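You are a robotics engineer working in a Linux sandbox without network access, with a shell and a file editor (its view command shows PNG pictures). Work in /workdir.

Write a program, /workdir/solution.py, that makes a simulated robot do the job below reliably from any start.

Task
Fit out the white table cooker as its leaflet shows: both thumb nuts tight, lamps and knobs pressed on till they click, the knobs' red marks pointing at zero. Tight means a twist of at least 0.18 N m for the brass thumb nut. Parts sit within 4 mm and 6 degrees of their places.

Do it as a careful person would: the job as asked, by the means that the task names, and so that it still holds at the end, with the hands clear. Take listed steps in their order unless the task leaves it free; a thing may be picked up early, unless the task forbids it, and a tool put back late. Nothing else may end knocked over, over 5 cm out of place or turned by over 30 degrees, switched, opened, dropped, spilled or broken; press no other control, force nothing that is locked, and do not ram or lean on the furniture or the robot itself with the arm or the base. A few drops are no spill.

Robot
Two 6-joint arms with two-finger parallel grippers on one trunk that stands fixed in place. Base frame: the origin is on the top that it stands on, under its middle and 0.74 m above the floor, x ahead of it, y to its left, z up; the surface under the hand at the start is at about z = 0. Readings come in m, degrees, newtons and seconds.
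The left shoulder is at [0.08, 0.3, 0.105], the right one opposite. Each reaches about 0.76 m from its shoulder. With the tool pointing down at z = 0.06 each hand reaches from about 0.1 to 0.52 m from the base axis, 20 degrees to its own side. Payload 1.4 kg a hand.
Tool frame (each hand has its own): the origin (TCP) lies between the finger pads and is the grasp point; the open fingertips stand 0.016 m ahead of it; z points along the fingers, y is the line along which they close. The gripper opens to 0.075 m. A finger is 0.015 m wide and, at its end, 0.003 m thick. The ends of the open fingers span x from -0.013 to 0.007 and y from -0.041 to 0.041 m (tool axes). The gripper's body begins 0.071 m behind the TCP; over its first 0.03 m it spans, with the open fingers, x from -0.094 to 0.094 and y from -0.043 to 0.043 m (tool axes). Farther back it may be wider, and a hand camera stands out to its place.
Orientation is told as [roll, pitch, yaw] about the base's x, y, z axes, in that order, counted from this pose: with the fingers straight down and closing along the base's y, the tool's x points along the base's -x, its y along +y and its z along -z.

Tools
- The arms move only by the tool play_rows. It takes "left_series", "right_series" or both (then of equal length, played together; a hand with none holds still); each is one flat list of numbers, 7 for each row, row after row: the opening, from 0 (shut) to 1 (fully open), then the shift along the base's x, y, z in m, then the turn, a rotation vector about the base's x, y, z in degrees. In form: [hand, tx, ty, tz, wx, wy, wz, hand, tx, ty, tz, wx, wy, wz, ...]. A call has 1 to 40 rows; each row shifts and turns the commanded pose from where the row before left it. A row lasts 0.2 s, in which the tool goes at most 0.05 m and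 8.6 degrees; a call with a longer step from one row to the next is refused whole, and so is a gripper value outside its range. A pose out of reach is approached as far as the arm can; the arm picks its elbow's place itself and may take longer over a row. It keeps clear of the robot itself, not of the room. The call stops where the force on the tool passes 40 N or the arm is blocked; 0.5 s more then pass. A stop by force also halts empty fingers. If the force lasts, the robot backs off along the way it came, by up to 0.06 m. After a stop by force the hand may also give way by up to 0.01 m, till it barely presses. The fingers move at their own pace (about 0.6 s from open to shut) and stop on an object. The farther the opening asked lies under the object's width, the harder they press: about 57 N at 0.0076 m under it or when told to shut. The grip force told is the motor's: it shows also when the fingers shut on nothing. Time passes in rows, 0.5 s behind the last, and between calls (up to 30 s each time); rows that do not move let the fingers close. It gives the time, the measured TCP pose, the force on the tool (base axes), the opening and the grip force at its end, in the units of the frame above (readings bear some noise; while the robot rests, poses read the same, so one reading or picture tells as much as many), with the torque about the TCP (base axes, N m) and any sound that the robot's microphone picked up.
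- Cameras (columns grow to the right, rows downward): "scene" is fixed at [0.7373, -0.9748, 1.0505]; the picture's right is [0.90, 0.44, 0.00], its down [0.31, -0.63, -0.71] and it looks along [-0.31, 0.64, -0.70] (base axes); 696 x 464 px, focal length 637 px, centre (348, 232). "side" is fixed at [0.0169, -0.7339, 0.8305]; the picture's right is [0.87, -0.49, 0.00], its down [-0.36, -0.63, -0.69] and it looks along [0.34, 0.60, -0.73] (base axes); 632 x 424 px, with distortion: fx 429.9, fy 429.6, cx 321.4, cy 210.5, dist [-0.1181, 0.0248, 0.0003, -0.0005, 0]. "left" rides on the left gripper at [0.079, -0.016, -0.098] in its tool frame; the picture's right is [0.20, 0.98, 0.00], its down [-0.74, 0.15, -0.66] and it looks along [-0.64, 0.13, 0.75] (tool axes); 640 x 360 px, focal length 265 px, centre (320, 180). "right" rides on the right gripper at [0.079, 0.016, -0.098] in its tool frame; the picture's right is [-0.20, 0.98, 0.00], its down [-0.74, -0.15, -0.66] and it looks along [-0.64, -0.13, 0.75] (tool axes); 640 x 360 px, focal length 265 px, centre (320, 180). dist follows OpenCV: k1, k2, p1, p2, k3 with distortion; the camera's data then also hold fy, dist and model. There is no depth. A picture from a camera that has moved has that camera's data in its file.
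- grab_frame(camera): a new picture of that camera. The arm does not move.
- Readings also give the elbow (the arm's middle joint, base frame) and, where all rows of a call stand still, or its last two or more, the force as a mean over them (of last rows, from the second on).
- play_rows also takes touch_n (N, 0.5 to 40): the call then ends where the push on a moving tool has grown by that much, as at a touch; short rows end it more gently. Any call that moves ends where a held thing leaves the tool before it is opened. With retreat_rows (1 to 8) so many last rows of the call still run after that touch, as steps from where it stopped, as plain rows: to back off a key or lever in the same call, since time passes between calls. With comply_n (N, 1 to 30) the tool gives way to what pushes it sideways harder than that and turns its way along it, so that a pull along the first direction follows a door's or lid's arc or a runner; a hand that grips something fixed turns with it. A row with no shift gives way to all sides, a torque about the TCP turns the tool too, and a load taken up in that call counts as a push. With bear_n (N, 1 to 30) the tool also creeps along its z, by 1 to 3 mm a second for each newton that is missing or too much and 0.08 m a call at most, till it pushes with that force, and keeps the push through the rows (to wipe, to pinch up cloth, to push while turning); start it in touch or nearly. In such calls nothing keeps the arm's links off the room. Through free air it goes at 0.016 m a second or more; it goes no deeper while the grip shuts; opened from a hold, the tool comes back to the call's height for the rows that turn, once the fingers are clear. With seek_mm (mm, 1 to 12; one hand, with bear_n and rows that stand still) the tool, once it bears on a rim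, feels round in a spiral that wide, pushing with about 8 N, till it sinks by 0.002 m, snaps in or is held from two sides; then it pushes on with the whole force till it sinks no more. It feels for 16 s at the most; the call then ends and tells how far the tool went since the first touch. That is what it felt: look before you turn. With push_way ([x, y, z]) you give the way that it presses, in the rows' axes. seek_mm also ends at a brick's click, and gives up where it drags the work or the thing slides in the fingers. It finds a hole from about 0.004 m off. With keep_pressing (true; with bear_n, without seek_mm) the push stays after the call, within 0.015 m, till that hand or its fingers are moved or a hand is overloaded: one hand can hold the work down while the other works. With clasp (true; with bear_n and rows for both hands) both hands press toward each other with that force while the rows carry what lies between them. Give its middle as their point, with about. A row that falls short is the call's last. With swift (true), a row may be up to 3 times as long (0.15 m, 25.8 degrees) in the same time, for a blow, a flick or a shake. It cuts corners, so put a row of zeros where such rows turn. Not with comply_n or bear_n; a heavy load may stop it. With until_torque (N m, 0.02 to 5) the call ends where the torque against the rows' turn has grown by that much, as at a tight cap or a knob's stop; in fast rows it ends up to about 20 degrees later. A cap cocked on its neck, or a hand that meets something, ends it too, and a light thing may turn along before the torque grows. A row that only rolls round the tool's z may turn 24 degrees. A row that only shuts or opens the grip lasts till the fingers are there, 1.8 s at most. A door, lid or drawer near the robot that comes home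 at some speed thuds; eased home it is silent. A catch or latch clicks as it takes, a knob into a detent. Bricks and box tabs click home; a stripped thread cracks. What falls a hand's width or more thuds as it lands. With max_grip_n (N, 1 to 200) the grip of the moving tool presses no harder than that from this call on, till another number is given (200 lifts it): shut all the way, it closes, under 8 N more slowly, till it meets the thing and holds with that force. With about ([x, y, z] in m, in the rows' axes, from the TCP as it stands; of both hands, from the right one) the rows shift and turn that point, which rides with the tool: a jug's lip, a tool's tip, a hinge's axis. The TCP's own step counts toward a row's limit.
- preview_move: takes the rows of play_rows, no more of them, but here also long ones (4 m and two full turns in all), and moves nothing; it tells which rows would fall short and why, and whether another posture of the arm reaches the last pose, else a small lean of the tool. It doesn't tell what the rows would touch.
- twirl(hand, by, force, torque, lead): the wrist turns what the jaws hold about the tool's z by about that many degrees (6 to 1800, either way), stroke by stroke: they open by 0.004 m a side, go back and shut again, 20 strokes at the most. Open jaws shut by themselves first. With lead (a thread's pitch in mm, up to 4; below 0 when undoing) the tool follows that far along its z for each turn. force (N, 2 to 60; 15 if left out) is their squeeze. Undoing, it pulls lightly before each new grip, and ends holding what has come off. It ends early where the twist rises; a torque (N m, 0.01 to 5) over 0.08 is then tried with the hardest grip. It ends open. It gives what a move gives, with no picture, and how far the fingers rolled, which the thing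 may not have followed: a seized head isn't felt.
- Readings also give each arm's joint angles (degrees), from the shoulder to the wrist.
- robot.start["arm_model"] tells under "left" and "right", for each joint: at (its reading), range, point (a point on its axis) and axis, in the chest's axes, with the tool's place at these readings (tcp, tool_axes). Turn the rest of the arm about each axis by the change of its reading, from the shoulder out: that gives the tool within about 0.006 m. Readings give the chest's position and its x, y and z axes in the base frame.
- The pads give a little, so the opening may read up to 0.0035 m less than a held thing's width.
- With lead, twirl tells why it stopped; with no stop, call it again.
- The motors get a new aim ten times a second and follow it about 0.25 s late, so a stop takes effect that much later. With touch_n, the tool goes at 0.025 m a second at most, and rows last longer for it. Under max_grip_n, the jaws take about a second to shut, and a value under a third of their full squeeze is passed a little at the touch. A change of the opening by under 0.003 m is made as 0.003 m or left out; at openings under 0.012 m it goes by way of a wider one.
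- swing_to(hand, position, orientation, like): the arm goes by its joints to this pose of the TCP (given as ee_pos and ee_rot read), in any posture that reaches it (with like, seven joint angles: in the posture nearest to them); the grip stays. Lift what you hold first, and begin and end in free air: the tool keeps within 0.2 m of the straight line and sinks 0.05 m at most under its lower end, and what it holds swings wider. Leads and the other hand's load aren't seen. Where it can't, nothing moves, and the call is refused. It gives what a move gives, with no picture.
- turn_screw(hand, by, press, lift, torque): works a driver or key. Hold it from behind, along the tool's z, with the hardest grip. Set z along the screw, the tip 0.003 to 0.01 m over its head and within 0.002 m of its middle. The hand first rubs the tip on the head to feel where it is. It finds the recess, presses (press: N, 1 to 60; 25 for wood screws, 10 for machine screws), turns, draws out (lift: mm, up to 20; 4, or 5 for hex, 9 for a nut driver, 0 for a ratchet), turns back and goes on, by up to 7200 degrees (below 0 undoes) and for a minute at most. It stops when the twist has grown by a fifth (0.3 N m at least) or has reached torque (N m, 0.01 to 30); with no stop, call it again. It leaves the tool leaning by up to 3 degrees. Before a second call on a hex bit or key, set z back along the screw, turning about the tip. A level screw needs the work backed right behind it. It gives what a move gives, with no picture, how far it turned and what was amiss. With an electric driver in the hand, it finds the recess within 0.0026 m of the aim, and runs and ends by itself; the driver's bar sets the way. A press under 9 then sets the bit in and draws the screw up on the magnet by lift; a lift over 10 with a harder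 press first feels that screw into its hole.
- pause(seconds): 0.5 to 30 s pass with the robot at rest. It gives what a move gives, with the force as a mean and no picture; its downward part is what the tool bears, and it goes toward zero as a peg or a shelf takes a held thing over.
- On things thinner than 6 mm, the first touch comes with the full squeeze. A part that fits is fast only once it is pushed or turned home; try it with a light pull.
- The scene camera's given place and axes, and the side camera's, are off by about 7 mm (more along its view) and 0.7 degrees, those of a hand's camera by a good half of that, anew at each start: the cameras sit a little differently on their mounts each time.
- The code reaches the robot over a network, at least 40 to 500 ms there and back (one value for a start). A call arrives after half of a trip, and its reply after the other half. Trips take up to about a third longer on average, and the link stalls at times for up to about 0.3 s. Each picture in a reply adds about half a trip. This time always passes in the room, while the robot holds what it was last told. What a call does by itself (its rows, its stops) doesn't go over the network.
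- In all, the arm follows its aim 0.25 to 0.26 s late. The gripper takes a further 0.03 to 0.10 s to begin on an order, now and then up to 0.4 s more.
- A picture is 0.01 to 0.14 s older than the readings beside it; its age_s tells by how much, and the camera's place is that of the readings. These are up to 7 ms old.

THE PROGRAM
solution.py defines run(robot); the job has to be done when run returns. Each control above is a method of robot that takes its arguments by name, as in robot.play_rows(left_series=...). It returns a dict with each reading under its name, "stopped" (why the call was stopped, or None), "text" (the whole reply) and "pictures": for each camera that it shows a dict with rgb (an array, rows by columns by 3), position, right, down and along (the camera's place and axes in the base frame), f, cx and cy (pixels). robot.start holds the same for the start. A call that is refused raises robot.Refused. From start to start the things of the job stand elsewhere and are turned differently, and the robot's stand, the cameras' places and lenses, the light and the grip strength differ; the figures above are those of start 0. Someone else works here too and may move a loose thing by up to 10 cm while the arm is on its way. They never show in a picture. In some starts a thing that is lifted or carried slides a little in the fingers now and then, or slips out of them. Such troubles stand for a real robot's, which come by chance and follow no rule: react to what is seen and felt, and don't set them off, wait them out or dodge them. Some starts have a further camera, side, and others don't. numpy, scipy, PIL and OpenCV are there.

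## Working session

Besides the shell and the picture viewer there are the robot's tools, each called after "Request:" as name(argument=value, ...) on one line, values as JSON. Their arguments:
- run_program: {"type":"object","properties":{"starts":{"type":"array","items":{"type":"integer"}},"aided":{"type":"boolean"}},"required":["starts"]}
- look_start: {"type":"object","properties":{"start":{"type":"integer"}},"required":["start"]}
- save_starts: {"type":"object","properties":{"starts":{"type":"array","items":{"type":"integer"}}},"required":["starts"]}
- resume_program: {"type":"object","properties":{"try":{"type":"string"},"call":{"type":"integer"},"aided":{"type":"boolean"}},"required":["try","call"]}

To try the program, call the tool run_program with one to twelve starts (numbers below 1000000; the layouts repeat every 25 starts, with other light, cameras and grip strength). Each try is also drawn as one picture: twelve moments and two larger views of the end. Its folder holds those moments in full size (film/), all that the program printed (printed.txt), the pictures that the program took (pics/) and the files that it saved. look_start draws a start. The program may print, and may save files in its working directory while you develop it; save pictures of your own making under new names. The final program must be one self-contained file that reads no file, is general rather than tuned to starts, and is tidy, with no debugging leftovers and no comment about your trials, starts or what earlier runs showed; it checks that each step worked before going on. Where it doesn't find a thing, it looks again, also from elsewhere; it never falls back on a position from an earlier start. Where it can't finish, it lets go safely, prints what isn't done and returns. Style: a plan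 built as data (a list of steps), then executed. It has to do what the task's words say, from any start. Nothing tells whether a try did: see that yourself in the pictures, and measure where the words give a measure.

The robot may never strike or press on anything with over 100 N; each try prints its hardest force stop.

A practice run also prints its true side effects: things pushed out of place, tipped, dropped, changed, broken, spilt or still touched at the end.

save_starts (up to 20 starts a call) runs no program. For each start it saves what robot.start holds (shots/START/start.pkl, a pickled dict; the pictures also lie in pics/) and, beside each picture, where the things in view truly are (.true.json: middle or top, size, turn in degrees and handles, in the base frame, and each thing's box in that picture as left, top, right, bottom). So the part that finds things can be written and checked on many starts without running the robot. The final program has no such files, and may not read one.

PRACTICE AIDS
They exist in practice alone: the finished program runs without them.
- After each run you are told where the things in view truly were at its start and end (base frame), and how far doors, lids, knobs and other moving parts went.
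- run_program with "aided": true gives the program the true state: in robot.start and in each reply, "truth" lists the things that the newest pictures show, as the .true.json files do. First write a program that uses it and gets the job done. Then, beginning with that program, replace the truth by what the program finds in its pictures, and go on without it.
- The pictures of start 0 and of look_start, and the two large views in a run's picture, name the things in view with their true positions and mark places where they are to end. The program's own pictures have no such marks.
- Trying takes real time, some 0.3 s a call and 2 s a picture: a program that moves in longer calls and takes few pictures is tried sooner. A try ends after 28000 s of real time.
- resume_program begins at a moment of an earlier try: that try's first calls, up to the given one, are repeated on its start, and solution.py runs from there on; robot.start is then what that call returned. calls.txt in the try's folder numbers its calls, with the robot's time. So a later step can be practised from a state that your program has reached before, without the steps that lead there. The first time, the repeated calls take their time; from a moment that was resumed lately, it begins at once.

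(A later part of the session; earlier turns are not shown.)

```bash
cd /workdir; cat src/g_hand.py
```

```text
# ------------------------------------------------------------------------------------------------
# Moving a hand
# ------------------------------------------------------------------------------------------------

class Trouble(Exception):
    """Something did not go as planned; what is known has been updated, and the step may be tried again."""


def gripper_points():
    """Points of the fingertips and of the rest of the hand; the last column tells with which finger they move."""
    tips, rest = [], []
    for z in (16, 13, 10, 7, 3, -1, -5, -10, -18, -26, -34, -42, -50, -58, -66):
        front, back, thick, thin = (np.interp(-z, -FINGER[:, 0], FINGER[:, k]) for k in range(1, 5))
        for x in np.linspace(back, front, int((front - back) / (3.5 if z > -12 else 9)) + 2):
            for s, y in itertools.product((1, -1), (0, np.interp(x, (back, front), (thin, thick)) + 0.3)):
                (tips if z > -12 else rest).append((x, s * y, z, s))
    rest += [(x, y, -69, 0) for x in np.linspace(-94, 24, 12) for y in np.linspace(-44, 44, 9)]
    rest += [(79 + x, y, -98 + z, 0) for x in (-15, 0, 15) for y in (-31, -16, 0, 16, 31) for z in (-14, 14)]
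    rest += [(-44 + 50 * math.cos(a), 50 * math.sin(a), z, 0) for a in np.arange(12) * 30 * DEG for z in (-100, -170)]
    return np.array(tips) * [MM, MM, MM, 1], np.array(rest) * [MM, MM, MM, 1]


TIP_POINTS, BODY_POINTS = gripper_points()


def headroom(points, tools, widths, terrain, layer):
    """For each tool frame, the least height of these points of the hand above a layer of the terrain."""
    X = points[:, :3] @ np.swapaxes(tools[:, :3, :3], 1, 2) + tools[:, None, :3, 3]
    X += points[:, 3:] * (tools[:, :3, 1] * np.reshape(widths, (-1, 1)) / 2)[:, None]
    return (X[..., 2] - layer[terrain.cell(X)]).min(1)


class Hand:
    """Drives one arm in its joints, making up for their friction and their steady errors."""

    FRICTION = np.array([0.24, 0.62, 0.45, 0.36, 0.40, 0.38]) * DEG
    SPRINGS = np.array([80.0, 80, 80, 10, 10, 10])
    FULL_WIDTH = 75 * MM

    def __init__(self, robot, name):
        self.robot, self.name, self.side = robot, name, 1 if name == "left" else -1
        mount = inv(self.read_pose(robot.start)) @ camera_frame(robot.start["pictures"][name])
        self.arm = Arm([0.06, 0.3 * self.side, 0.105], mount)
        self.note(robot.start)
        self.sent, self.bias, self.way = self.q.copy(), np.zeros(6), np.zeros(6)
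        self.opening, self.adrift = 1.0, True
        self.held = self.in_hand = None
        self.parked = False
        if TRACE: self.log = []

    def read_pose(self, reply):
        R = Rotation.from_euler("xyz", reply[self.name + "_ee_rot"], degrees=True).as_matrix()
        return frame(R @ DOWN, reply[self.name + "_ee_pos"])

    def note(self, reply):
        self.reply = reply
        self.q = self.arm.solve(self.read_pose(reply))
        self.width = reply[self.name + "_grip_width"]

    @property
    def tool(self):
        return self.arm.tool(self.q, self.way)

    def view(self):
        picture = self.robot.grab_frame(camera=self.name)["pictures"][self.name]
        return View(self.arm, picture, self.way, self.width)

    def lose_track(self):
        """After a stop, the commanded pose is only known to be near the measured one."""
        self.sent, self.adrift = self.q + self.bias, True

    def regain_track(self):
        """In free air: commands the present pose outright, so that the commanded pose is known again."""
        T = self.arm.chain(self.q + self.bias)[0]
        angles = Rotation.from_matrix(T[:3, :3] @ DOWN).as_euler("xyz", degrees=True)
        try:
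            self.sent = self.q + self.bias
            self.note(self.robot.swing_to(hand=self.name, position=T[:3, 3].tolist(), orientation=angles.tolist(),
                                          like=list(self.reply[self.name + "_joint angles"])))
        except self.robot.Refused:
            pass
        self.adrift = False

    def play(self, aims, **options):
        """Plays a row for each aim of the motors, and more where a step is too long."""
        frames = self.arm.chain(np.array([self.sent, *aims]))[0]
        rows = []
        for step in map(gap, frames[1:], frames):
            parts = int(max(norm(step[:3]) / 0.048, norm(step[3:]) / (8.3 * DEG))) + 1
            rows += [[self.opening, *step[:3] / parts, *step[3:] / DEG / parts]] * parts
        if not np.isfinite(rows).all():
            raise Trouble("a pose is out of reach")
        for first in range(0, len(rows), 40):
            self.note(self.robot.play_rows(**{self.name + "_series": np.ravel(rows[first:first + 40]).tolist()},
                                           **options))
            if self.reply["stopped"]:
                self.lose_track()
                raise Trouble(f"the {self.name} arm was stopped: {self.reply['stopped']}")
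        self.sent, self.parked = aims[-1], False

    def load(self, q, force, point=None):
        """How far the aims must lead the joints for the tool to exert a force at one of its points."""
        return force @ self.arm.jacobian(q, point)[:3] / self.SPRINGS

    def weight(self, q):
        if not self.held or not self.held.kind.mass:
            return 0
        return self.load(q, 9.81 * self.held.kind.mass * EZ, apply(self.in_hand, self.held.kind.shape.middle))

    def follow(self, path, pace=1.0, last=0.1, free=True):
        """Runs along postures, easing in and out. In free air it learns from where it ends."""
        path = np.array([self.q, *path])
        frames = self.arm.chain(path)[0]
        steps = np.array(list(map(gap, frames[1:], frames))) if np.isfinite(path).all() else None
        if steps is None:
            raise Trouble("a pose is out of reach")
        sizes = np.maximum(np.linalg.norm(steps[:, :3], axis=1) / 0.036, np.linalg.norm(steps[:, 3:], axis=1) / 0.11)
        length = np.r_[0, np.cumsum(sizes + 1e-6)]
        marks, step = [length[-1]], last
        while marks[-1] > 0:
            marks.append(marks[-1] - step)
            step = min(pace, step + 0.25, 0.25 + 0.5 * marks[-1])
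        aims, trailing = [], self.q
        for mark in marks[-2::-1]:
            q = np.array([np.interp(mark, length, column) for column in path.T])
            trailing = trailing.clip(q - 0.1 * DEG, q + 0.1 * DEG)
            sense = (q - trailing) / (0.1 * DEG)
            self.way = np.where(np.abs(sense) > 0.9, np.sign(sense), self.way)
            aims.append(q + sense * self.FRICTION + self.bias + self.weight(q))
        self.play(aims)
        miss = path[-1] - self.q
        if TRACE: self.log.append((path[-1].copy(), miss.copy(), self.bias.copy(), sense.copy(), free, last, path[-1] - path[0]))
        if free and np.abs(miss).max() < 1.5 * DEG:
            self.bias = (self.bias + miss - 0.65 * miss.clip(-0.35 * DEG, 0.35 * DEG)).clip(-2 * DEG, 2 * DEG)

    def line(self, start, end, count=8):
        """Postures along a straight line of the tool, without its start."""
        step = gap(end, start)
        return self.arm.posture(np.array([moved(start, step * (k + 1) / count) for k in range(count)]), self.way)

    def rise(self, start, height):
        """Postures straight up from a tool frame, as far as the joints allow."""
        path = self.line(start, shift(z=height) @ start)
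        return path[:np.argmin(np.r_[room_in_joints(path) > 0.5 * DEG, False])]

    def clearance(self, tools, terrain, width=None):
        """Least height of the hand, and of what it holds, above the terrain with its margins."""
        width = width or max(self.width, self.opening * self.FULL_WIDTH)
        room = headroom(np.vstack([TIP_POINTS[::3], BODY_POINTS]), tools, width, terrain, terrain.cruise)
        if not self.held:
            return room
        X = apply(self.in_hand, np.vstack([self.held.kind.skin[0], self.held.kind.shape.points[::8]]))
        return np.minimum(room, headroom(np.c_[X, X[:, 0] * 0], tools, width, terrain, terrain.wide))

    def arch(self, start, end, terrain, margin):
        """Postures from one to another, with the shoulder leaning back as far as it takes to pass over things."""
        share = np.r_[0, np.linspace(0, 1, 12 + int(np.abs(end - start).max() / (4 * DEG))), 1]
        path = start + (end - start) * share[:, None]
        for _ in range(12):
            tools = self.arm.tool(path)
            short = (margin - self.clearance(tools, terrain))[1:-1].clip(0, 0.03)
            if short.max() < 2 * MM:
                return path
            lever = np.linalg.norm(tools[1:-1, :2, 3] - self.arm.shoulder[:2], axis=1)
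            back = ndimage.maximum_filter1d(short / np.maximum(lever, 0.2), 5)
            path[1:-1, 1] -= np.maximum(back, ndimage.uniform_filter1d(back, 7))
        return None

    def travel(self, goal, terrain, drop=0.0, margin=12 * MM, **options):
        """Goes up clear of things, over them, and straight down by drop to a tool frame."""
        here = self.tool
        low = margin - self.clearance(here[None], terrain)[0]
        if self.adrift:
            if low > 0:
                self.follow(self.rise(here, low + 5 * MM))
            self.regain_track()
            here, low = self.tool, 0
        up = self.rise(here, low + 3 * MM) if low > 0 else np.zeros((0, 6))
        end = self.arm.posture(goal, self.way)
        drop = max(drop, margin + 3 * MM - self.clearance(goal[None], terrain)[0])
        down = np.vstack([self.rise(goal, drop)[::-1], end]) if drop > 0 else end[None]
        start = up[-1] if len(up) else self.q
        over = self.arch(start, down[0], terrain, margin)
        if over is None:
            halves = [self.arch(a, b, terrain, margin) for a, b in ((start, self.ready()), (self.ready(), down[0]))]
            if any(half is None for half in halves):
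                raise Trouble("there is no free way for the arm")
            over = np.vstack(halves)
        self.follow(np.vstack([up, over, down]), **options)

    def move(self, goal, **options):
        self.follow(self.line(self.tool, goal), **options)

    def lift(self, height):
        """Goes straight up, out of touch with things."""
        path = self.rise(self.tool, height)
        if len(path):
            self.follow(path, last=0.25, free=False)

    def park(self, terrain):
        if not self.parked:
            self.travel(self.arm.tool(self.ready(20)), terrain, last=0.3)
            self.parked = True

    def ready(self, heading=0.0):
        return np.array([heading * self.side, 8, 0, -10, 0, 0]) * DEG

    def set_opening(self, width, **options):
        self.opening = float(np.clip(width / self.FULL_WIDTH, 0, 1))
        self.play([self.sent], **options)

    def push(self, force, point=None, rows=3):
        """Leans on what the tool touches with a force, built up over some rows."""
        aim = self.q + self.bias + self.weight(self.q) + self.load(self.q, force, point)
        self.play([self.sent + (aim - self.sent) * (k + 1) / rows for k in range(rows)])

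    def viewpoints(self, points, count, terrain, taken=(), nearest=0.13, margin=25 * MM, variety=0.0):
        """Tool frames from which these points are best told apart in depth, given the views already taken."""
        rng = np.random.default_rng(len(taken) + count)
        n, mount = 2500, self.arm.mount
        tools = np.tile(np.eye(4), (n, 1, 1))
        tools[:, :3, :3] = (Rotation.from_rotvec(rng.normal(0, 0.3, (n, 3)) * [1, 1, 0]).as_matrix()
                            @ about_axis(2, rng.uniform(-math.pi, math.pi, n)) @ DOWN)
        sight = unit(np.c_[rng.uniform(-0.4, 0.4, n), rng.uniform(-0.35, -0.1, n), np.ones(n)])
        seen = apply(mount, sight * rng.uniform(nearest, nearest + 0.1, (n, 1)))
        tools[:, :3, 3] = points[rng.integers(len(points), size=n)] - np.einsum("nij,nj->ni", tools[:, :3, :3], seen)
        tools = tools[room_in_joints(self.arm.posture(tools)) > 3 * DEG][:500]
        tools = tools[self.clearance(tools, terrain, self.FULL_WIDTH) > margin][:250]
        cameras = np.array([view.frame for view in taken] + list(tools @ mount)).reshape(-1, 4, 4)
        sight = points - cameras[:, None, :3, 3]
        local = sight @ cameras[:, :3, :3]
        u, v = (local[..., k] / np.maximum(local[..., 2], 1e-3) for k in (0, 1))
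        shown = (np.abs(u) < 1.05) & (v > -0.55) & (v < np.where(np.abs(u) < 0.75, 0.08, 0.5))
        rays = unit(sight)
        for back in (8, 16, 28, 45):
            X = points - rays * back * MM
            shown &= X[..., 2] > terrain.height(X)
        weight = shown * np.abs(rays[..., 2]) / np.maximum(np.sum(sight ** 2, -1), nearest ** 2) ** 1.5 * 0.2 ** 3
        gain = weight[..., None, None] * (np.eye(3) - rays[..., :, None] * rays[..., None, :])
        known, gain = gain[:len(taken)].sum(0) + 0.08 * np.eye(3), gain[len(taken):]
        postures, chosen = self.arm.posture(tools), []
        for _ in range(min(count, len(tools))):
            before = np.array([self.q] + [view.q for view in taken] + list(postures[chosen]))
            novelty = np.linalg.norm((postures[:, None] - before) * [0.5, 0.5, 0.5, 1, 2, 0.4], axis=2).min(1)
            chosen.append(np.argmax(np.log(np.linalg.det(known + gain)).mean(1) + variety * novelty))
            known = known + gain[chosen[-1]]
        chosen.sort(key=lambda k: postures[k, 5] * np.sign(-self.q[5]))
        return list(tools[chosen])
```

```bash
cd /workdir; cat src/i_plan.py
```

```text
# ------------------------------------------------------------------------------------------------
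# The plan, and choosing how to hold a thing
# ------------------------------------------------------------------------------------------------

class Step:
    """One part and its place in the pan's frame (mm).

    engage is how far above its place the part meets what guides it; slack how far above it may be let go.
    host is the step whose part has the hole or the shaft that this one goes on.
    """

    def __init__(self, name, kind, at, engage, slack, finish="lay", host=None):
        self.name, self.kind, self.finish, self.host = name, kind, finish, host
        self.place, self.engage, self.slack = shift(*np.array(at) * MM), engage * MM, slack * MM


def both_sides(name, kind, at, z, *numbers, hosts=(None, None), **options):
    return [Step(f"{word} {name}", kind, (at[0], side * at[1], z), *numbers, host=host, **options)
            for word, side, host in zip(("right", "left"), (-1, 1), hosts)]


REGULATOR_STEPS = both_sides("regulator", REGULATOR, REGULATOR_AT, 8, 6, 2)
PANEL_STEP = Step("control panel", PANEL, (STUD_AT[0], 0, 39), 16, 0)
PLAN = [
    *(Step(f"spring {k + 1}", SPRING, (*at, 8), 10.5, 4) for k, at in enumerate(PEGS_AT)),
    Step("capacitor", CAPACITOR, (*CAPACITOR_AT, 8), 6, 2),
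    Step("terminal block", TERMINAL, (*TERMINAL_AT, 8), 6, 2),
    *REGULATOR_STEPS,
    *both_sides("element", ELEMENT, ELEMENT_AT, 28, 11, 0),
    PANEL_STEP,
    *both_sides("thumb nut", NUT, STUD_AT, 42, 11, 0, finish="screw"),
    Step("orange lamp", LAMPS["orange"], (STUD_AT[0], -LAMP_AT, 25), 17, 6, "press", PANEL_STEP),
    Step("red lamp", LAMPS["red"], (STUD_AT[0], LAMP_AT, 25), 17, 6, "press", PANEL_STEP),
    *both_sides("knob", KNOB, REGULATOR_AT, 43, 12, 0, finish="press", hosts=REGULATOR_STEPS),
]

PARTS = [step.kind for step in PLAN]

HOVER = 30 * MM
GAPS = (4.5 * MM, 2.2 * MM)
STEEPEST = 52 * DEG


def tilt_of(tools):
    return np.arccos(-tools[..., 2, 2].clip(-1, 1))


def backed(tool, distance):
    """The tool frame drawn back as nearly straight up as the plane of its pads allows."""
    return shift(*distance * unit(EZ - tool[:3, 1] * tool[2, 1])) @ tool


def rate(hand, tools, widths, terrain, gap=GAPS[1], hover=HOVER):
    """How well a hand can come down to each tool frame and work its fingers there: 1.5 at best, -9 if not at all."""
    shape, quality = tools.shape[:-2], np.full(tools.shape[:-2], -9.0).ravel()
    tools, widths = tools.reshape(-1, 4, 4), np.broadcast_to(widths, shape).ravel()
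    usable = np.flatnonzero((tilt_of(tools) < STEEPEST) & (np.abs(tools[:, 2, 1]) < 0.45)
                            & (hand.side * tools[:, 1, 3] > -0.27))
    for k in np.array_split(usable, len(usable) // 2000 + 1):
        room = np.minimum(*(room_in_joints(hand.arm.posture(shift(z=z) @ tools[k])) for z in (0, hover)))
        k, room = k[room > 0.5 * DEG], room[room > 0.5 * DEG]
        tips = np.minimum(*(headroom(TIP_POINTS, tools[k], widths[k] + g, terrain, terrain.near) for g in (0, 2 * gap)))
        k, room, tips = k[tips > 0], room[tips > 0], tips[tips > 0]
        body = headroom(BODY_POINTS, tools[k], widths[k] + 2 * gap, terrain, terrain.near)
        cramped = np.minimum(headroom(TIP_POINTS[::3], tools[k], widths[k] + 2 * gap, terrain, terrain.wide),
                             headroom(BODY_POINTS, tools[k], widths[k] + 2 * gap, terrain, terrain.wide))
        quality[k] = np.where(body > 0, 1.5 - 0.45 * (tilt_of(tools[k]) / (45 * DEG)) ** 2
                              - 0.6 * (1 - room / (10 * DEG)).clip(0) - 0.25 * (2.5 - tips / MM).clip(0)
                              - 0.12 * (4 - body / MM).clip(0) - 0.05 * (-cramped / MM).clip(0, 6), -9)
    return quality.reshape(shape)


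class Planner:
    """Weighs the ways of bringing one thing to its place: at once, or by putting it down and taking it anew."""

    GOOD = 0.35

    def __init__(self, hands, step, goal, terrain):
        self.hands, self.step, self.kind, self.terrain = hands, step, step.kind, terrain
        self.goals = np.array([shift(z=z) @ goal @ S for z in sorted({0, step.slack}) for S in step.kind.same])
        self.early = 0.2 * (self.goals[:, 2, 3] - np.tile((goal @ step.kind.same)[:, 2, 3], 2)[:len(self.goals)] > MM)
        self.firm = -0.04 * (self.kind.depths.max() - self.kind.depths) / MM
        self.rng = np.random.default_rng(0)
        self.at_goal = {hand: self.rate_goals(hand, self.kind.grasps, self.kind.widths).max(0) + self.firm
                        for hand in hands}
        self.enough = min(0.2, max(quality.max() for quality in self.at_goal.values()) - 0.5)

    def rate_goals(self, hand, grasps, widths):
        """Quality for each of the goal frames and each grasp."""
        tools = self.goals[:, None] @ grasps
        quality = rate(hand, tools, widths, self.terrain, hover=self.step.engage + 15 * MM) - self.early[:, None]
        if self.step.finish == "screw":
            for angle in (-50 * DEG, 50 * DEG):
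                quality += 0.2 * (rate(hand, tools @ turn(EZ, angle), widths, self.terrain).clip(0) - 1.5)
            quality[tilt_of(tools) > 7 * DEG] = -9
        return quality

    def free_spots(self):
        """The roomiest places on the bench, the boards, the pan's floor and the panel."""
        top = self.terrain.top
        level = (self.terrain.near - cv2.erode(top, np.ones((3, 3), np.uint8)) < 0.3 * MM) & (top > -MM)
        room = cv2.distanceTransform((level & ((top < 10 * MM) | (np.abs(top - 42 * MM) < 2 * MM))).astype(np.uint8),
                                     cv2.DIST_L2, 3) * MM
        spots = grid((0.28, self.goals[0, 1, 3] * 0.1), (0.17, 0.44), 4 * MM).reshape(-1, 3)
        spots[:, 2] = self.terrain.height(spots)
        room, chosen = room[self.terrain.cell(spots)].clip(0, self.kind.shape.reach + 0.04), []
        while room.max() > self.kind.shape.reach * 0.9 + 3 * MM and len(chosen) < 24:
            chosen.append(np.r_[spots[room.argmax()], room.max()])
            room[np.linalg.norm(spots - chosen[-1][:3], axis=1) < 0.06] = 0
        return np.array(chosen).reshape(-1, 4)

    def ways_to_rest(self, grasps, merit):
        """The best ways of letting go over the origin: grasp index, frame at rest, frame at the release."""
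        kind, ways = self.kind, []
        rolls = np.array(turns_about(EZ, 24)) if kind.is_round else np.eye(4)[None]
        for up in kind.rests:
            rests = kind.resting(up) @ (kind.same if kind.spins else kind.same[:, None] @ rolls).reshape(-1, 4, 4)
            if abs(up[2]) > 0.99:
                rests = rests[np.unique(np.round(rests[:, 2, 2]), return_index=True)[1]]
            tools = rests[:, None] @ grasps
            tilt = np.where(np.abs(tools[..., 2, 1]) < 0.15, tilt_of(tools), math.pi)
            score = merit - 0.45 * ((tilt - 15 * DEG).clip(0) / (45 * DEG)) ** 2 + self.rng.uniform(0, 0.1, tilt.shape)
            for i, k in zip(*np.unravel_index(np.argsort(-score, None)[:24], score.shape)):
                corners, middle = apply(rests[i], kind.shape.corners), apply(rests[i], kind.shape.middle)
                ahead = unit(tools[i, k, :3, 2] * [1, 1, 0] + 1e-9)
                tipping = math.atan2((corners[corners[:, 2] < MM] @ ahead).max(), middle[2])
                lean = np.clip(tilt[i, k] - 28 * DEG, 0, min(0.6 * tipping, 30 * DEG))
                leaning = shift(*middle) @ turn(np.cross(ahead, -EZ), lean) @ shift(*-middle) @ rests[i]
                if tilt[i, k] - lean < STEEPEST:
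                    ways.append((k, rests[i], shift(z=-apply(leaning, kind.shape.corners)[:, 2].min()) @ leaning))
        return ways

    def prospects(self, poses):
        """How near a thing at rest in each of these poses is to its place."""
        kind = self.kind
        frames = (poses[:, None] @ kind.same[::3 if kind.spins else 1])[:, :, None]
        rights = np.arccos(-kind.grasps[:, 2, 2].clip(-1, 1)) < 58 * DEG
        value = np.zeros(len(poses))
        for hand in self.hands:
            for bonus, merit in ((1.5, self.at_goal[hand]), (0.2, np.where(rights, 1 + self.firm, -9))):
                tilts = tilt_of(frames @ kind.grasps[::1][merit > self.GOOD]) if (merit > self.GOOD).any() else None
                if tilts is None:
                    continue
                usable = np.flatnonzero(merit > self.GOOD)
                score = merit[usable] - 0.45 * (tilts.min(1) / (45 * DEG)) ** 2 + self.rng.uniform(0, 0.3, len(usable))
                picked = usable[np.argsort(-score, 1)[:, :16]]
                quality = rate(hand, frames @ kind.grasps[picked][:, None], kind.widths[picked][:, None], self.terrain)
                quality = np.minimum(quality.max(1), merit[picked]).max(1)
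                value = np.maximum(value, np.where(quality > self.GOOD, quality + bonus, 0))
        return value

    def stopover(self, hand, grasps, widths, merit):
        """The best way to put the thing down: quality, prospect, grasp index, frames at rest and at the release."""
        ways, spots = self.ways_to_rest(grasps, merit), self.free_spots()
        if not ways or not len(spots):
            return -9, 0, 0, None, None
        index, rests, releases = map(np.array, zip(*ways))
        places = np.array([[shift(*spot[:3]) @ turn(EZ, a * DEG) for a in range(0, 360, 20)] for spot in spots])
        quality = rate(hand, places[:, :, None] @ (releases @ grasps[index]), widths[index], self.terrain, GAPS[0])
        quality = np.minimum(quality - 0.3 * (1 - spots[:, 3, None, None] / spots[0, 3]), merit[index])
        ups = np.round(rests[:, 2, 2])
        picks = []
        for spot, up in itertools.product(range(len(spots)), np.unique(ups)):
            own = np.where(ups == up, quality[spot], -9)
            picks += [(spot, yaw, own[yaw].argmax()) for yaw in np.argsort(-own.max(1))[:8] if own[yaw].max() > 0]
        if not picks:
            return -9, 0, 0, None, None
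        spot, yaw, way = np.array(picks).T
        poses = places[spot, yaw] @ rests[way]
        prospect = self.prospects(poses)
        carried = np.linalg.norm(poses[:, :2, 3] - (self.goals[0, :2, 3] + hand.tool[:2, 3]) / 2, axis=1)
        k = np.argmax(quality[spot, yaw, way] + prospect - 0.5 * carried)
        return (quality[spot[k], yaw[k], way[k]], prospect[k], index[way[k]], poses[k],
                places[spot[k], yaw[k]] @ releases[way[k]])

    def pick(self, pose, shunned=()):
        """The best way to take the thing: score, hand, the tool's frame in the thing's, its width, the finger gap."""
        kind, choices, ratings = self.kind, [], {}
        tools = (pose @ kind.same)[:, None] @ kind.grasps
        for hand in self.hands:
            quality = np.array([rate(hand, tools, kind.widths, self.terrain, gap) - 0.2 * k
                                for k, gap in enumerate(GAPS)])
            for tool in shunned:
                quality -= 0.3 * (np.einsum("skij,ij->sk", tools[..., :3, :3], tool[:3, :3]) > 2.85)
            ratings[hand], best = quality, quality.max((0, 1)) + self.firm
            both = np.minimum(best, self.at_goal[hand])
            k = np.argmax(both + 0.3 * (best + self.at_goal[hand]))
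            choices.append((both[k], hand, k))
        if max(choice[0] for choice in choices) < 0.75:
            for hand in self.hands:
                best = ratings[hand].max((0, 1)) + self.firm
                usable = np.flatnonzero(best > -0.3)
                if len(usable):
                    quality, prospect, k, *_ = self.stopover(hand, kind.grasps[usable], kind.widths[usable], best[usable])
                    choices.append((min(quality, 1.1) - 0.35 + 0.25 * (min(prospect, 2.5) - 2.5), hand, usable[k]))
        score, hand, k = max(choices, key=lambda choice: choice[0])
        gap, same = np.unravel_index(ratings[hand][:, :, k].argmax(), ratings[hand].shape[:2])
        if TRACE: trace("plan", kind.name, ["%.2f %s" % (c[0], c[1].name) for c in choices], "tilt", round(tilt_of(tools[same, k]) / DEG))
        return score, hand, kind.same[same] @ kind.grasps[k], kind.widths[k], GAPS[gap]
```

```bash
cd /workdir; cat src/k_job.py
```

```text
# ------------------------------------------------------------------------------------------------
# The job
# ------------------------------------------------------------------------------------------------

class Job(Bench):
    ROUNDS = 12

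    def carry_out(self, step):
        """Brings a part to its place, by way of the bench if need be. Tells whether that worked."""
        for _ in range(self.ROUNDS):
            try:
                hand = next((hand for hand in self.hands if hand.held), None) or self.fetch(step)
                planner = Planner(self.hands, step, self.goal(step), Terrain(self.things))
                quality = planner.rate_goals(hand, inv(hand.in_hand)[None], hand.width)[:, 0]
                if TRACE: trace("goal quality", quality.max().round(2))
                if quality.max() > planner.enough:
                    self.fit(hand, step, inv(self.goal(step)) @ planner.goals[quality.argmax()])
                    return True
                self.put_down(hand, planner)
            except Trouble as trouble:
                if not TRACE: print(f"{step.name}: {trouble}")
                if TRACE: trace("TROUBLE", trouble)
                self.recover()
        return False

    def host(self, step):
        return next((thing for thing in self.things if step.host and thing.slot is step.host), None)

    def goal(self, step):
        """A part's place, shifted along with the part that it goes on."""
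        goal = self.pan.pose @ step.place
        if self.host(step):
            goal[:2, 3] = (self.host(step).pose @ inv(step.host.place) @ step.place)[:2, 3]
        return goal

    def recover(self):
        for hand in self.hands:
            if hand.held and hand.width < 4 * MM:
                thing, hand.held = hand.held, None
                print(f"the {thing.kind.name} has slipped out of the {hand.name} hand")
                self.rescan(hand.tool[:2, 3], (0.13, 0.13))

    def fetch(self, step):
        """Takes up a part for a step, and gives the hand that holds it."""
        goal = self.goal(step)
        thing = min(self.find(step.kind), key=lambda thing: norm(thing.middle - goal[:3, 3])
                    + (abs(thing.pose[2, 2]) < 0.99) + len(thing.failed_grasps))
        if not thing.sure and abs(thing.pose[2, 2]) < 0.999:
            self.inspect(thing)
        others = self.others(thing)
        planner = Planner(self.hands, step, goal, Terrain(others))
        score, hand, grasp, width, play = planner.pick(thing.pose, thing.failed_grasps)
        if score < -2:
            thing.sure = False
            raise Trouble(f"there is no room to take the {thing.kind.name}")
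        terrain = self.make_way(hand)
        hand.opening = min((width + 2 * play) / hand.FULL_WIDTH, 1.0)
        hand.travel(backed(thing.pose @ grasp, HOVER), terrain, 15 * MM)
        self.refresh(hand, thing)
        self.grip(hand, thing, grasp, width)
        return hand

    def refresh(self, hand, thing):
        """Takes a picture of a loose thing under the hand, and corrects its place by it."""
        others = self.others(thing)
        firmness = firm_at(thing.kind, thing.pose, [3 * MM, 3 * MM, 0.3 * MM], [0.3 * DEG, 0.3 * DEG, 6 * DEG])
        fit = track(thing.kind, thing.pose, firmness, Scene(hand.view(), others), others)
        if not fit:
            self.inspect(thing)
            raise Trouble(f"the {thing.kind.name} lay otherwise than it had seemed")
        thing.pose = fit.pose

    def grip(self, hand, thing, grasp, width):
        """Comes down round a thing, shuts the fingers and lifts it."""
        tool = thing.pose @ grasp
        thing.failed_grasps.append(tool)
        for attempt in range(3):
            hand.follow(np.vstack([hand.line(hand.tool, backed(tool, 22 * MM), 2), hand.line(backed(tool, 22 * MM), tool)]))
            off = gap(inv(tool) @ hand.tool, np.eye(4))
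            if TRACE: trace("grip off", mmdeg(off))
            if np.all(np.abs(off[:3]) < np.array([2, 2.5, 2]) * MM):
                break
            hand.move(backed(hand.tool, HOVER), free=False)
        else:
            thing.sure = False
            raise Trouble(f"the fingers do not get down round the {thing.kind.name}")
        hand.set_opening(0, max_grip_n=thing.kind.squeeze)
        if TRACE: trace("width %.1f of %.1f force %.0f" % (hand.width / MM, width / MM, hand.reply[hand.name + "_grip_force"]), mmdeg(gap(inv(tool) @ hand.tool, np.eye(4))))
        if not -5 * MM < hand.width - width < 3 * MM:
            self.let_go(hand, width)
            thing.sure = False
            raise Trouble(f"the fingers did not shut on the {thing.kind.name} as they should")
        off = gap(inv(tool) @ hand.tool, np.eye(4))
        hand.held, hand.in_hand = thing, inv(grasp @ moved(np.eye(4), off * [1, 0, 1, 0, 1, thing.kind.is_round]))
        thing.width = hand.width
        self.things.remove(thing)
        hand.lift(HOVER)
        self.see_held(hand, hand.view())
        thing.failed_grasps.pop()

    def see_held(self, hand, view):
        """Learns from a picture how the hand holds its part."""
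        kind, scene = hand.held.kind, Scene(view, self.things)
        pose = view.tool @ hand.in_hand
        for looseness in (1, 3):
            firmness = firm_in(view.tool, pose, np.array([1.5 * looseness, 0.4, looseness]) * MM,
                               np.array([1.5, 4, 5 if kind.is_round else 1.5]) * looseness * DEG)
            fit = track(kind, pose, firmness, scene, self.things)
            if fit:
                if TRACE: trace("in hand", mmdeg(gap(inv(view.tool) @ fit.pose, hand.in_hand)))
                hand.in_hand = inv(view.tool) @ fit.pose
                return

    def let_go(self, hand, width):
        """Opens the fingers just enough and draws them away."""
        if hand.held:
            hand.held.pose = hand.tool @ hand.in_hand
            self.things.append(hand.held)
        hand.set_opening(width + 7 * MM)
        hand.held = None
        hand.move(backed(hand.tool, HOVER), last=0.25, free=False)

    def put_down(self, hand, planner):
        """Puts the part down where it can be taken in a better way."""
        thing, grasp = hand.held, inv(hand.in_hand)
        quality, prospect, _, rest, release = planner.stopover(hand, grasp[None], np.array([hand.width]), np.ones(1))
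        if TRACE: trace("stopover", quality, prospect, rest is not None and rest[:3, 3])
        if rest is None:
            raise Trouble(f"there is no room to put the {thing.kind.name} down")
        hand.travel(shift(z=15 * MM) @ release @ grasp, self.make_way(hand), 15 * MM)
        hand.move(shift(z=-2.5 * MM) @ release @ grasp, free=False)
        self.let_go(hand, hand.width)
        thing.pose, thing.sure = rest, True
        self.refresh(hand, thing)

    def aim(self, hand, step, variant):
        """Takes a picture of the held part over its place, and gives the frame that the part is to reach."""
        view = hand.view()
        seen = self.sight_pan(view, [Thing(hand.held.kind, view.tool @ hand.in_hand)])
        self.see_held(hand, view)
        return seen @ self.goal(step) @ variant

    def fit(self, hand, step, variant):
        """Sets the held part into its place."""
        thing = hand.held
        early = (apply(variant, thing.kind.shape.middle) - thing.kind.shape.middle)[2]
        above = shift(z=step.engage - early + 15 * MM)
        hand.travel(above @ self.goal(step) @ variant @ inv(hand.in_hand), self.make_way(hand), 15 * MM)
        goal = self.aim(hand, step, variant)
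        for attempt in range(10):
            tool = goal @ inv(hand.in_hand)
            if attempt % 2 and MODE == 1:
                hand.note(hand.robot.play_rows(**{hand.name + "_series": [0.0] * 14}, bear_n=5, seek_mm=4, push_way=[0, 0, -1]))
                hand.lose_track()
                if TRACE: trace("SEEK", hand.reply["text"][:400])
            elif attempt % 2 and MODE == 2:
                turns = np.arange(1, 21) * 72 * DEG
                sway = np.r_[np.linspace(2, 7, 17), 4, 2, 0] * MM
                aims = hand.arm.posture(np.array([shift(r * math.cos(a), r * math.sin(a), -4 * MM) @ tool for r, a in zip(sway, turns)]), hand.way)
                hand.play(list(aims + hand.bias + hand.weight(hand.q)))
                if TRACE: trace("WIGGLE")
            else:
                if attempt:
                    hand.move(shift(z=6 * MM) @ above @ tool, free=False, last=0.3)
                    if hand.adrift:
                        hand.regain_track()
                hand.move(shift(z=-2.5 * MM) @ tool, free=False)
            if TRACE: trace("stab", attempt, mmdeg(gap(hand.tool @ hand.in_hand, goal)), hand.reply[hand.name + "_contact_force"])
            goal = self.aim(hand, step, variant)
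            high = (apply(hand.tool @ hand.in_hand, thing.kind.feet) - apply(goal, thing.kind.feet))[:, 2]
            if TRACE: trace("seen", mmdeg(gap(hand.tool @ hand.in_hand, goal)), "high %.1f %.1f early %.0f" % (high.min() / MM, high.max() / MM, early / MM))
            if step.finish == "screw" and high.mean() < step.engage + 5 * MM:
                self.screw(hand, step, goal)
                break
            if step.finish == "press" and high.mean() < step.engage + 5 * MM * (step.kind is KNOB) - 4 * MM * (step.kind is not KNOB):
                if self.press(hand, step, goal):
                    break
            if step.finish == "lay" and high.max() < (step.engage - early) * 0.6:
                break
        else:
            raise Trouble(f"the {thing.kind.name} does not go into its place")
        self.let_go(hand, thing.width)
        self.check(hand, thing, step, variant)

    def press(self, hand, step, goal):
        point = apply(hand.in_hand, hand.held.kind.shape.middle)
        hand.set_opening(0, max_grip_n=200)
        for force in (6, 12, 18, 24, 30):
            hand.push(-force * EZ, point)
            if TRACE: trace("push", force, mmdeg(gap(hand.tool @ hand.in_hand, goal)), hand.reply[hand.name + "_contact_force"], {k: v for k, v in hand.reply.items() if "sound" in k}, hand.reply["text"][:120].replace("\n", " "))
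            if "click" in hand.reply["text"]:
                break
        heard = "click" in hand.reply["text"]
        if TRACE and heard: trace(hand.reply["text"], list(hand.reply))
        hand.push(-EZ, point)
        self.aim(hand, step, np.eye(4))
        return heard

    def screw(self, hand, step, goal):
        for k in range(8):
            hand.note(hand.robot.twirl(hand=hand.name, by=(360, 720, 1800)[min(k, 2)], force=15, torque=0.3, lead=(0.8, 1.5)[MODE % 2]))
            if TRACE: trace("twirl", hand.reply["t"], mmdeg(gap(hand.tool @ hand.in_hand, goal)), hand.reply["stopped"], hand.reply["text"].split("t: ")[0][:500], list(hand.reply) if k == 0 else "")
            view = hand.view()
            seen = self.sight_pan(view) @ self.goal(step)
            pose = shift(z=(hand.tool @ hand.in_hand)[2, 3] - seen[2, 3]) @ seen
            track(NUT, pose, firm_at(NUT, pose, [0.3 * MM, 0.3 * MM, 4 * MM], DEG), Scene(view, self.things), self.things)
            if "twist" in hand.reply["text"] and "no stop" not in hand.reply["text"] and k > 1 and pose[2, 3] < 0.046:
                break
        hand.lose_track()

    def check(self, hand, thing, step, variant):
        """Sees whether a part that was let go sits in its place."""
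        view, others = hand.view(), self.others(thing)
        seen = self.sight_pan(view)
        goal = self.goal(step) @ variant
        goal = shift(z=(self.goal(step)[:3, 3] + thing.kind.shape.middle - apply(goal, thing.kind.shape.middle))[2]) @ goal
        firmness = firm_at(thing.kind, seen @ goal, [3 * MM, 3 * MM, 0.2 * MM], [0.3 * DEG, 0.3 * DEG, 4 * DEG])
        fit = track(thing.kind, seen @ goal, firmness, Scene(view, others), others)
        if TRACE: trace("CHECK", step.name, fit and mmdeg(gap(inv(seen) @ fit.pose, goal)))
        if not fit or norm(gap(fit.pose, seen @ goal)[:2]) > 3 * MM:
            thing.sure = False
            raise Trouble(f"the {thing.kind.name} does not sit in its place")
        thing.pose, thing.slot = inv(seen) @ fit.pose, step
```

```bash
cd /workdir; cat src/j_job.py src/h_survey.py
```

```text
# ------------------------------------------------------------------------------------------------
# Keeping track of the things
# ------------------------------------------------------------------------------------------------

class Bench:
    """The hands, what they know of the things on the bench, and their ways of looking."""

    def __init__(self, robot):
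        self.hands = [Hand(robot, name) for name in HANDS[::-1]]
        self.things, self.pan = [], None

    def others(self, thing):
        return [other for other in self.things if other is not thing]

    def loose(self):
        return [thing for thing in self.things if thing.kind in PARTS and not thing.slot]

    def missing(self):
        kinds = list(PARTS)
        for thing in self.things + [hand.held for hand in self.hands if hand.held]:
            if thing.kind in kinds:
                kinds.remove(thing.kind)
        return kinds

    def make_way(self, hand):
        """Parks the other hand, and gives the terrain."""
        terrain = Terrain(self.things)
        for other in self.hands:
            if other is not hand:
                other.park(terrain)
        return terrain

    def survey(self):
        """Finds the pan, calibrates both arms on it, and finds the bench, the boards and the parts."""
        unknown = Terrain([Thing(BENCH, shift(0.65, z=0.06)), Thing(STAND, np.eye(4))])
        for hand in self.hands:
            hand.park(unknown)
        views = {hand: self.calibrate(hand, unknown) for hand in self.hands}
        everything = sum(views.values(), [])
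        pan = self.pan.pose
        self.things += [Thing(BENCH, find_front_edge(everything, pan)), Thing(STAND, self.hands[0].arm.base)]
        for hand, kind in zip(self.hands, (RACK, BOARD)):
            pose = find_board(kind, views[hand][-7:], self.things, apply(pan, [-0.03, 0.335 * hand.side, 0]))
            if pose is not None:
                self.things.append(Thing(kind, pose))
        self.things += search(PARTS, everything, self.things, pan[:2, 3] - (0.03, 0), (0.23, 0.56))
        self.things += [Thing(REST, shift(*thing.pose[:2, 3]) @ turn(EZ, yaw_of(thing.pose)))
                        for thing in self.things if thing.kind is PANEL]
        if TRACE: self.views = everything; trace("missing", [k.name for k in self.missing()])

    def calibrate(self, hand, terrain):
        calibration, views = Calibration(hand.arm), []
        for x, y in ((0.33, 0.03), (0.33, 0.12), (0.25, 0.0), (0.42, 0.05), (0.33, -0.08)):
            centre = np.array([x, y * hand.side, 0])
            area = grid(centre, (0.14, 0.16), 0.04, 0.07).reshape(-1, 3)
            hand.travel(hand.viewpoints(area, 1, terrain, nearest=0.17, margin=0.05)[0], terrain, margin=0.04)
            views.append(hand.view())
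            seen = calibration.find_pan(views[-1], centre)
            if seen is not None:
                break
        else:
            raise Trouble("the cooker's pan is not to be found")
        if self.pan is None:
            self.pan = Thing(PAN, shift(*seen[:2, 3]) @ turn(EZ, yaw_of(seen)))
            self.things.append(self.pan)
        pan = self.pan.pose
        calibration.add(views[-1], pan, seen)
        bare = Terrain([Thing(BENCH, shift(0.65)), Thing(STAND, np.eye(4)), self.pan])
        bare.cruise = terrain.cruise
        areas = ((-0.04, 0.05), (0.2, 0.14), 7, 1.2), ((0, 0.36), (0.19, 0.15), 7, 0.0)
        for (x, y), half, count, variety in areas:
            area = grid(pan[:2, 3] + (x, y * hand.side), half, 0.03, 0.02).reshape(-1, 3)
            for k, tool in enumerate(hand.viewpoints(area, count, bare, views, 0.15, 0.03, variety)):
                hand.opening = (0.25, 0.6, 1.0)[k % 3] if y < 0.2 else 0.0
                hand.travel(tool, terrain, margin=0.025)
                views.append(hand.view())
                calibration.add(views[-1], pan)
        calibration.finish(views, pan)
        hand.park(terrain)
        return views

    def look(self, points, count, nearest=0.11, margin=12 * MM, taken=()):
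        """Pictures of some points from several sides, taken by the nearer hand."""
        hand = self.hands[int(points[:, 1].mean() > self.pan.pose[1, 3])]
        terrain, views = self.make_way(hand), []
        for tool in hand.viewpoints(points, count, terrain, taken, nearest, margin):
            hand.travel(tool, terrain, margin=margin, last=0.25)
            views.append(hand.view())
        return views

    def inspect(self, thing):
        """Looks closely at how a loose thing lies; forgets it if it is not there."""
        kind, others = thing.kind, self.others(thing)
        points = apply(thing.pose, kind.feet[::12])
        points[:, 2] = points[:, 2].max() + MM
        scenes = {view: Scene(view, others) for view in self.look(points, 3, max(0.11, kind.shape.reach))}
        found = identify([kind], thing.middle, scenes, others, Terrain(others), np.random.default_rng(0), thing.pose)
        if TRACE: trace("inspect", kind.name, found and (round(found.support, 2), mmdeg(gap(found.pose, thing.pose)), found.pose[2, :3]), [show(v, [found or thing]) for v in scenes])
        if not found:
            self.lost(thing)
        thing.pose, thing.sure = found.pose, True

    def lost(self, thing):
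        """Forgets a thing and looks for it round where it was."""
        self.things = self.others(thing)
        self.rescan(thing.middle[:2], (0.13, 0.13))
        raise Trouble(f"the {thing.kind.name} was not where it had been")

    def rescan(self, centre, half, count=6):
        """Looks over an area anew: checks the loose things known there and searches it for the missing ones."""
        terrain = Terrain(self.things)
        points = grid(centre, half, 0.025).reshape(-1, 3)
        points[:, 2] = terrain.near[terrain.cell(points)] + 8 * MM
        points = points[(points[:, 2] > 0) & (points[:, 2] < 0.08) & (points[:, 0] > 0.1)]
        if not len(points):
            return
        views = self.look(points, count, 0.14, 25 * MM)
        scenes = [Scene(view, [thing for thing in self.things if thing not in self.loose()]) for view in views]
        for thing in self.loose():
            gain, area = evidence(thing.kind, thing.pose[None], scenes)
            if area[0] > thing.kind.shape.reach ** 2 and gain[0] < 0.3 * area[0]:
                self.things.remove(thing)
        self.things += search(self.missing(), views, self.things, centre, half)
        if TRACE: trace("rescan", centre, "missing", [k.name for k in self.missing()], [show(v, self.loose(), False) for v in views])

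    def find(self, kind):
        """The loose things of a kind, after searching the whole bench if none is known."""
        for x, y in itertools.product((0.07, -0.13), (-0.36, 0.36, -0.12, 0.12)):
            if any(thing.kind is kind for thing in self.loose()):
                break
            self.rescan(self.pan.pose[:2, 3] + (x, y), (0.13, 0.17))
        things = [thing for thing in self.loose() if thing.kind is kind]
        if not things:
            raise Trouble(f"no {kind.name} is to be found")
        return things

    def sight_pan(self, view, held=()):
        """The move from where the cooker is believed to stand to where this view shows it."""
        pan = self.pan.pose
        firmness = firm_in(view.frame, pan, 1.2 * MM, 0.3 * DEG)
        around = among(self.others(self.pan) + list(held))
        fit = Fit(PAN.shape, pan, [view], firmness, (5, 3, 2, 2), around)
        if TRACE: trace("pan sup %.2f n %.0f" % (fit.support, fit.count), mmdeg(gap(fit.pose @ inv(pan) @ view.tool, view.tool)))
        return fit.pose @ inv(pan)


# ------------------------------------------------------------------------------------------------
# Getting to know the arms and the bench
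# ------------------------------------------------------------------------------------------------

class Calibration:
    """Learns an arm's errors from its camera's views of the pan and of its own fingers."""

    def __init__(self, arm):
        self.arm, self.sightings, self.mounts = arm, {}, {}

    def balance_on_fingers(self, view):
        core = cv2.erode(view.gripper.astype(np.uint8), disc(10)) > 0
        white = 1 / np.maximum(view.image[core].mean(0), 1)
        self.arm.white = (white / white.mean()).astype(np.float32)

    def balance_on_pan(self, pan):
        floor = apply(pan, grid((0, 0), (0.12, 0.18), 0.01, 8 * MM).reshape(-1, 3))
        seen = np.vstack([view.colours(uv[view.shows(uv)]) for view in self.sightings for uv in [view.project(floor)]])
        self.arm.white = (self.arm.white * COLOUR[PAINT["floor"]] / np.median(seen, 0)).astype(np.float32)

    def find_pan(self, view, centre):
        """The pan's frame as this view shows it before any calibration, or None."""
        self.balance_on_fingers(view)
        scene, rng = Scene(view, []), np.random.default_rng(0)
        firmness = stiffness(15 * MM, 4 * DEG)
        best = None
        for attempt in range(30):
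            if attempt % 10 == 0:
                guess = guess_pose(PAN, EZ, centre, 0.12, [scene], None, rng, 0.35, 5 * MM, True)[1]
            start = moved(guess, rng.normal(0, 1, 6) * np.repeat([5 * MM, 1.5 * DEG], 3) * (attempt % 10 > 0))
            fit = Fit(PAN.shape, start, [view], firmness, (16, 12, 8, 5, 3, 2, 2))
            if fit.count > 150 and (best is None or fit.support > best.support):
                best = fit
            if best and best.support > 0.72:
                break
        if TRACE: trace("find_pan", attempt, best and (round(best.support, 2), round(best.count), best.pose[:3, 3]))
        return best.pose if best and best.support > 0.6 else None

    def add(self, view, pan, seen_at=None):
        """Takes in a view if it shows enough of the pan; seen_at is where the pan was found in it."""
        view.refresh()
        slopes = self.arm.camera_slopes(view.q, view.way)[1]
        doubt = slopes @ self.arm.doubt @ slopes.T + np.linalg.inv(stiffness(0.5 * MM, 0.15 * DEG))
        blur = view.focal * (math.sqrt(np.trace(doubt[:3, :3])) / 0.15 + math.sqrt(np.trace(doubt[3:, 3:])))
        guess = np.zeros(6)
        if seen_at is not None:
            guess, blur = gap(pan @ inv(seen_at) @ view.frame, view.frame), 4
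        rng = np.random.default_rng(0)
        for attempt in range(20 if blur > 8 else 3):
            reaches = [r for r in (20, 16, 12, 8, 5, 3, 2, 2) if r < max(1.5 * blur, 5.5) + 5 * attempt]
            seen, information, fit = sighting(view, PAN.shape, pan, doubt, reaches, guess)
            if fit.count < 60:
                break
            if fit.support > 0.65:
                self.sightings[view] = view.q, view.way, seen, information
                self.arm.calibrate(self.sightings.values(), self.mounts.values())
                break
            guess = rng.multivariate_normal(np.zeros(6), 0.4 * doubt)
        if TRACE and fit.count > 60 and fit.support < 0.65: print("  sighting", attempt, round(blur), round(fit.count), round(fit.support, 2))

    def add_fingers(self, view):
        """Ties the camera to the fingers, where they stand out against what lies behind them."""
        view.refresh()
        solids = gripper_solids(self.arm.side, view.width)
        fingers = Shape(solids[1:4] + solids[7:10])
        axes = np.kron(np.eye(2), view.tool[:3, :3])
        doubt = axes @ self.arm.doubt[Arm.MOUNT, Arm.MOUNT] @ axes.T + np.linalg.inv(stiffness(0.3 * MM, 0.1 * DEG))
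        seen, information, fit = sighting(view, fingers, view.tool, doubt, (6, 4, 3, 2), around=among([]), masked=False)
        if TRACE > 1: print("  fingers", round(view.width, 3), round(fit.count), round(fit.support, 2), (gap(inv(view.tool) @ seen, self.arm.mount) / ([MM] * 3 + [DEG] * 3)).round(2))
        if fit.support > 0.3:
            self.mounts[view] = inv(view.tool) @ seen, axes.T @ information @ axes / 25

    def finish(self, views, pan):
        self.balance_on_pan(pan)
        for view in views:
            self.add(view, pan)
        for view in list(self.sightings)[:6]:
            self.add_fingers(view)
        self.arm.calibrate(self.sightings.values(), self.mounts.values())
        for view in views:
            view.refresh()


def find_front_edge(views, pan):
    """The bench, from how far beyond the pan its wood reaches."""
    spots = apply(pan, grid((0.35, 0), (0.2, 0.45), 4 * MM))
    woody = np.zeros(len(spots))
    for view in views:
        uv = view.project(spots)
        shown = view.shows(uv) & (np.abs((spots - pan[:3, 3]) @ pan[:3, 1]) > 0.21)
        woody += np.sum(shown * np.sign(tones(view.colours(uv))[..., 1] - 0.2), 1)
    guess = shift(spots[np.cumsum(woody).argmax(), spots.shape[1] // 2, 0], pan[1, 3])
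    firmness = stiffness([20 * MM, 0.1 * MM, 0.1 * MM], [0.01 * DEG, 0.01 * DEG, 3 * DEG])
    return Fit(BENCH.shape, guess, views, firmness, (24, 16, 8, 4, 3), among([Thing(PAN, pan)])).pose


def find_board(kind, views, things, centre):
    """A board's frame near a place, from where the wood gets lighter across its outline; or None."""
    long, wide, top = kind.shape.solids[0].high.max(0)
    span, step = 40, 2 * MM
    spots = grid(centre, np.array([long, wide]) + (span + 12) * step, step, top)
    slopes = []
    for view in views:
        uv = view.project(spots)
        tone = tones(view.colours(uv))
        woody = ndimage.minimum_filter(view.shows(uv) & (tone[..., 1] > 0.15), 3)
        slopes.append(np.stack(np.gradient(tone[..., 0]), -1).clip(-0.1, 0.1) * woody[..., None])
    slope = np.sum(slopes, 0) / (np.count_nonzero(slopes, 0) + 1)
    along = np.linspace(-1, 1, 50)
    outline = np.vstack([np.c_[np.roll([along * 0 + s, along], k, 0).T * [long, wide], np.tile(-s * np.eye(2)[k], (50, 1))]
                         for k in (0, 1) for s in (1, -1)])
    guesses = []
    for yaw in np.arange(-10, 10.1, 0.5) * DEG:
        R = about_axis(2, yaw)[:2, :2]
        cells = np.round(outline[:, :2] @ R.T / step + np.array(slope.shape[:2]) / 2 - span).astype(int).clip(0)
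        score = sum(slope[i:i + 2 * span, j:j + 2 * span] @ inward for (i, j), inward in
                    zip(np.minimum(cells, np.array(slope.shape[:2]) - 2 * span), outline[:, 2:] @ R.T))
        at = centre[:2] + (np.array(np.unravel_index(score.argmax(), score.shape)) - span) * step
        guesses.append((score.max(), shift(*at) @ turn(EZ, yaw)))
    guess = max(guesses, key=lambda g: g[0])[1]
    firmness = stiffness([3 * MM, 3 * MM, 0.1 * MM], [0.02 * DEG, 0.02 * DEG, DEG])
    fit = Fit(kind.shape, guess, views, firmness, (6, 4, 3, 2), among(things))
    if TRACE: trace("board", kind.name, round(fit.support, 2), guess[:3, 3], fit.pose[:3, 3], round(yaw_of(fit.pose) / DEG, 1))
    return fit.pose if fit.support > 0.3 else None
```

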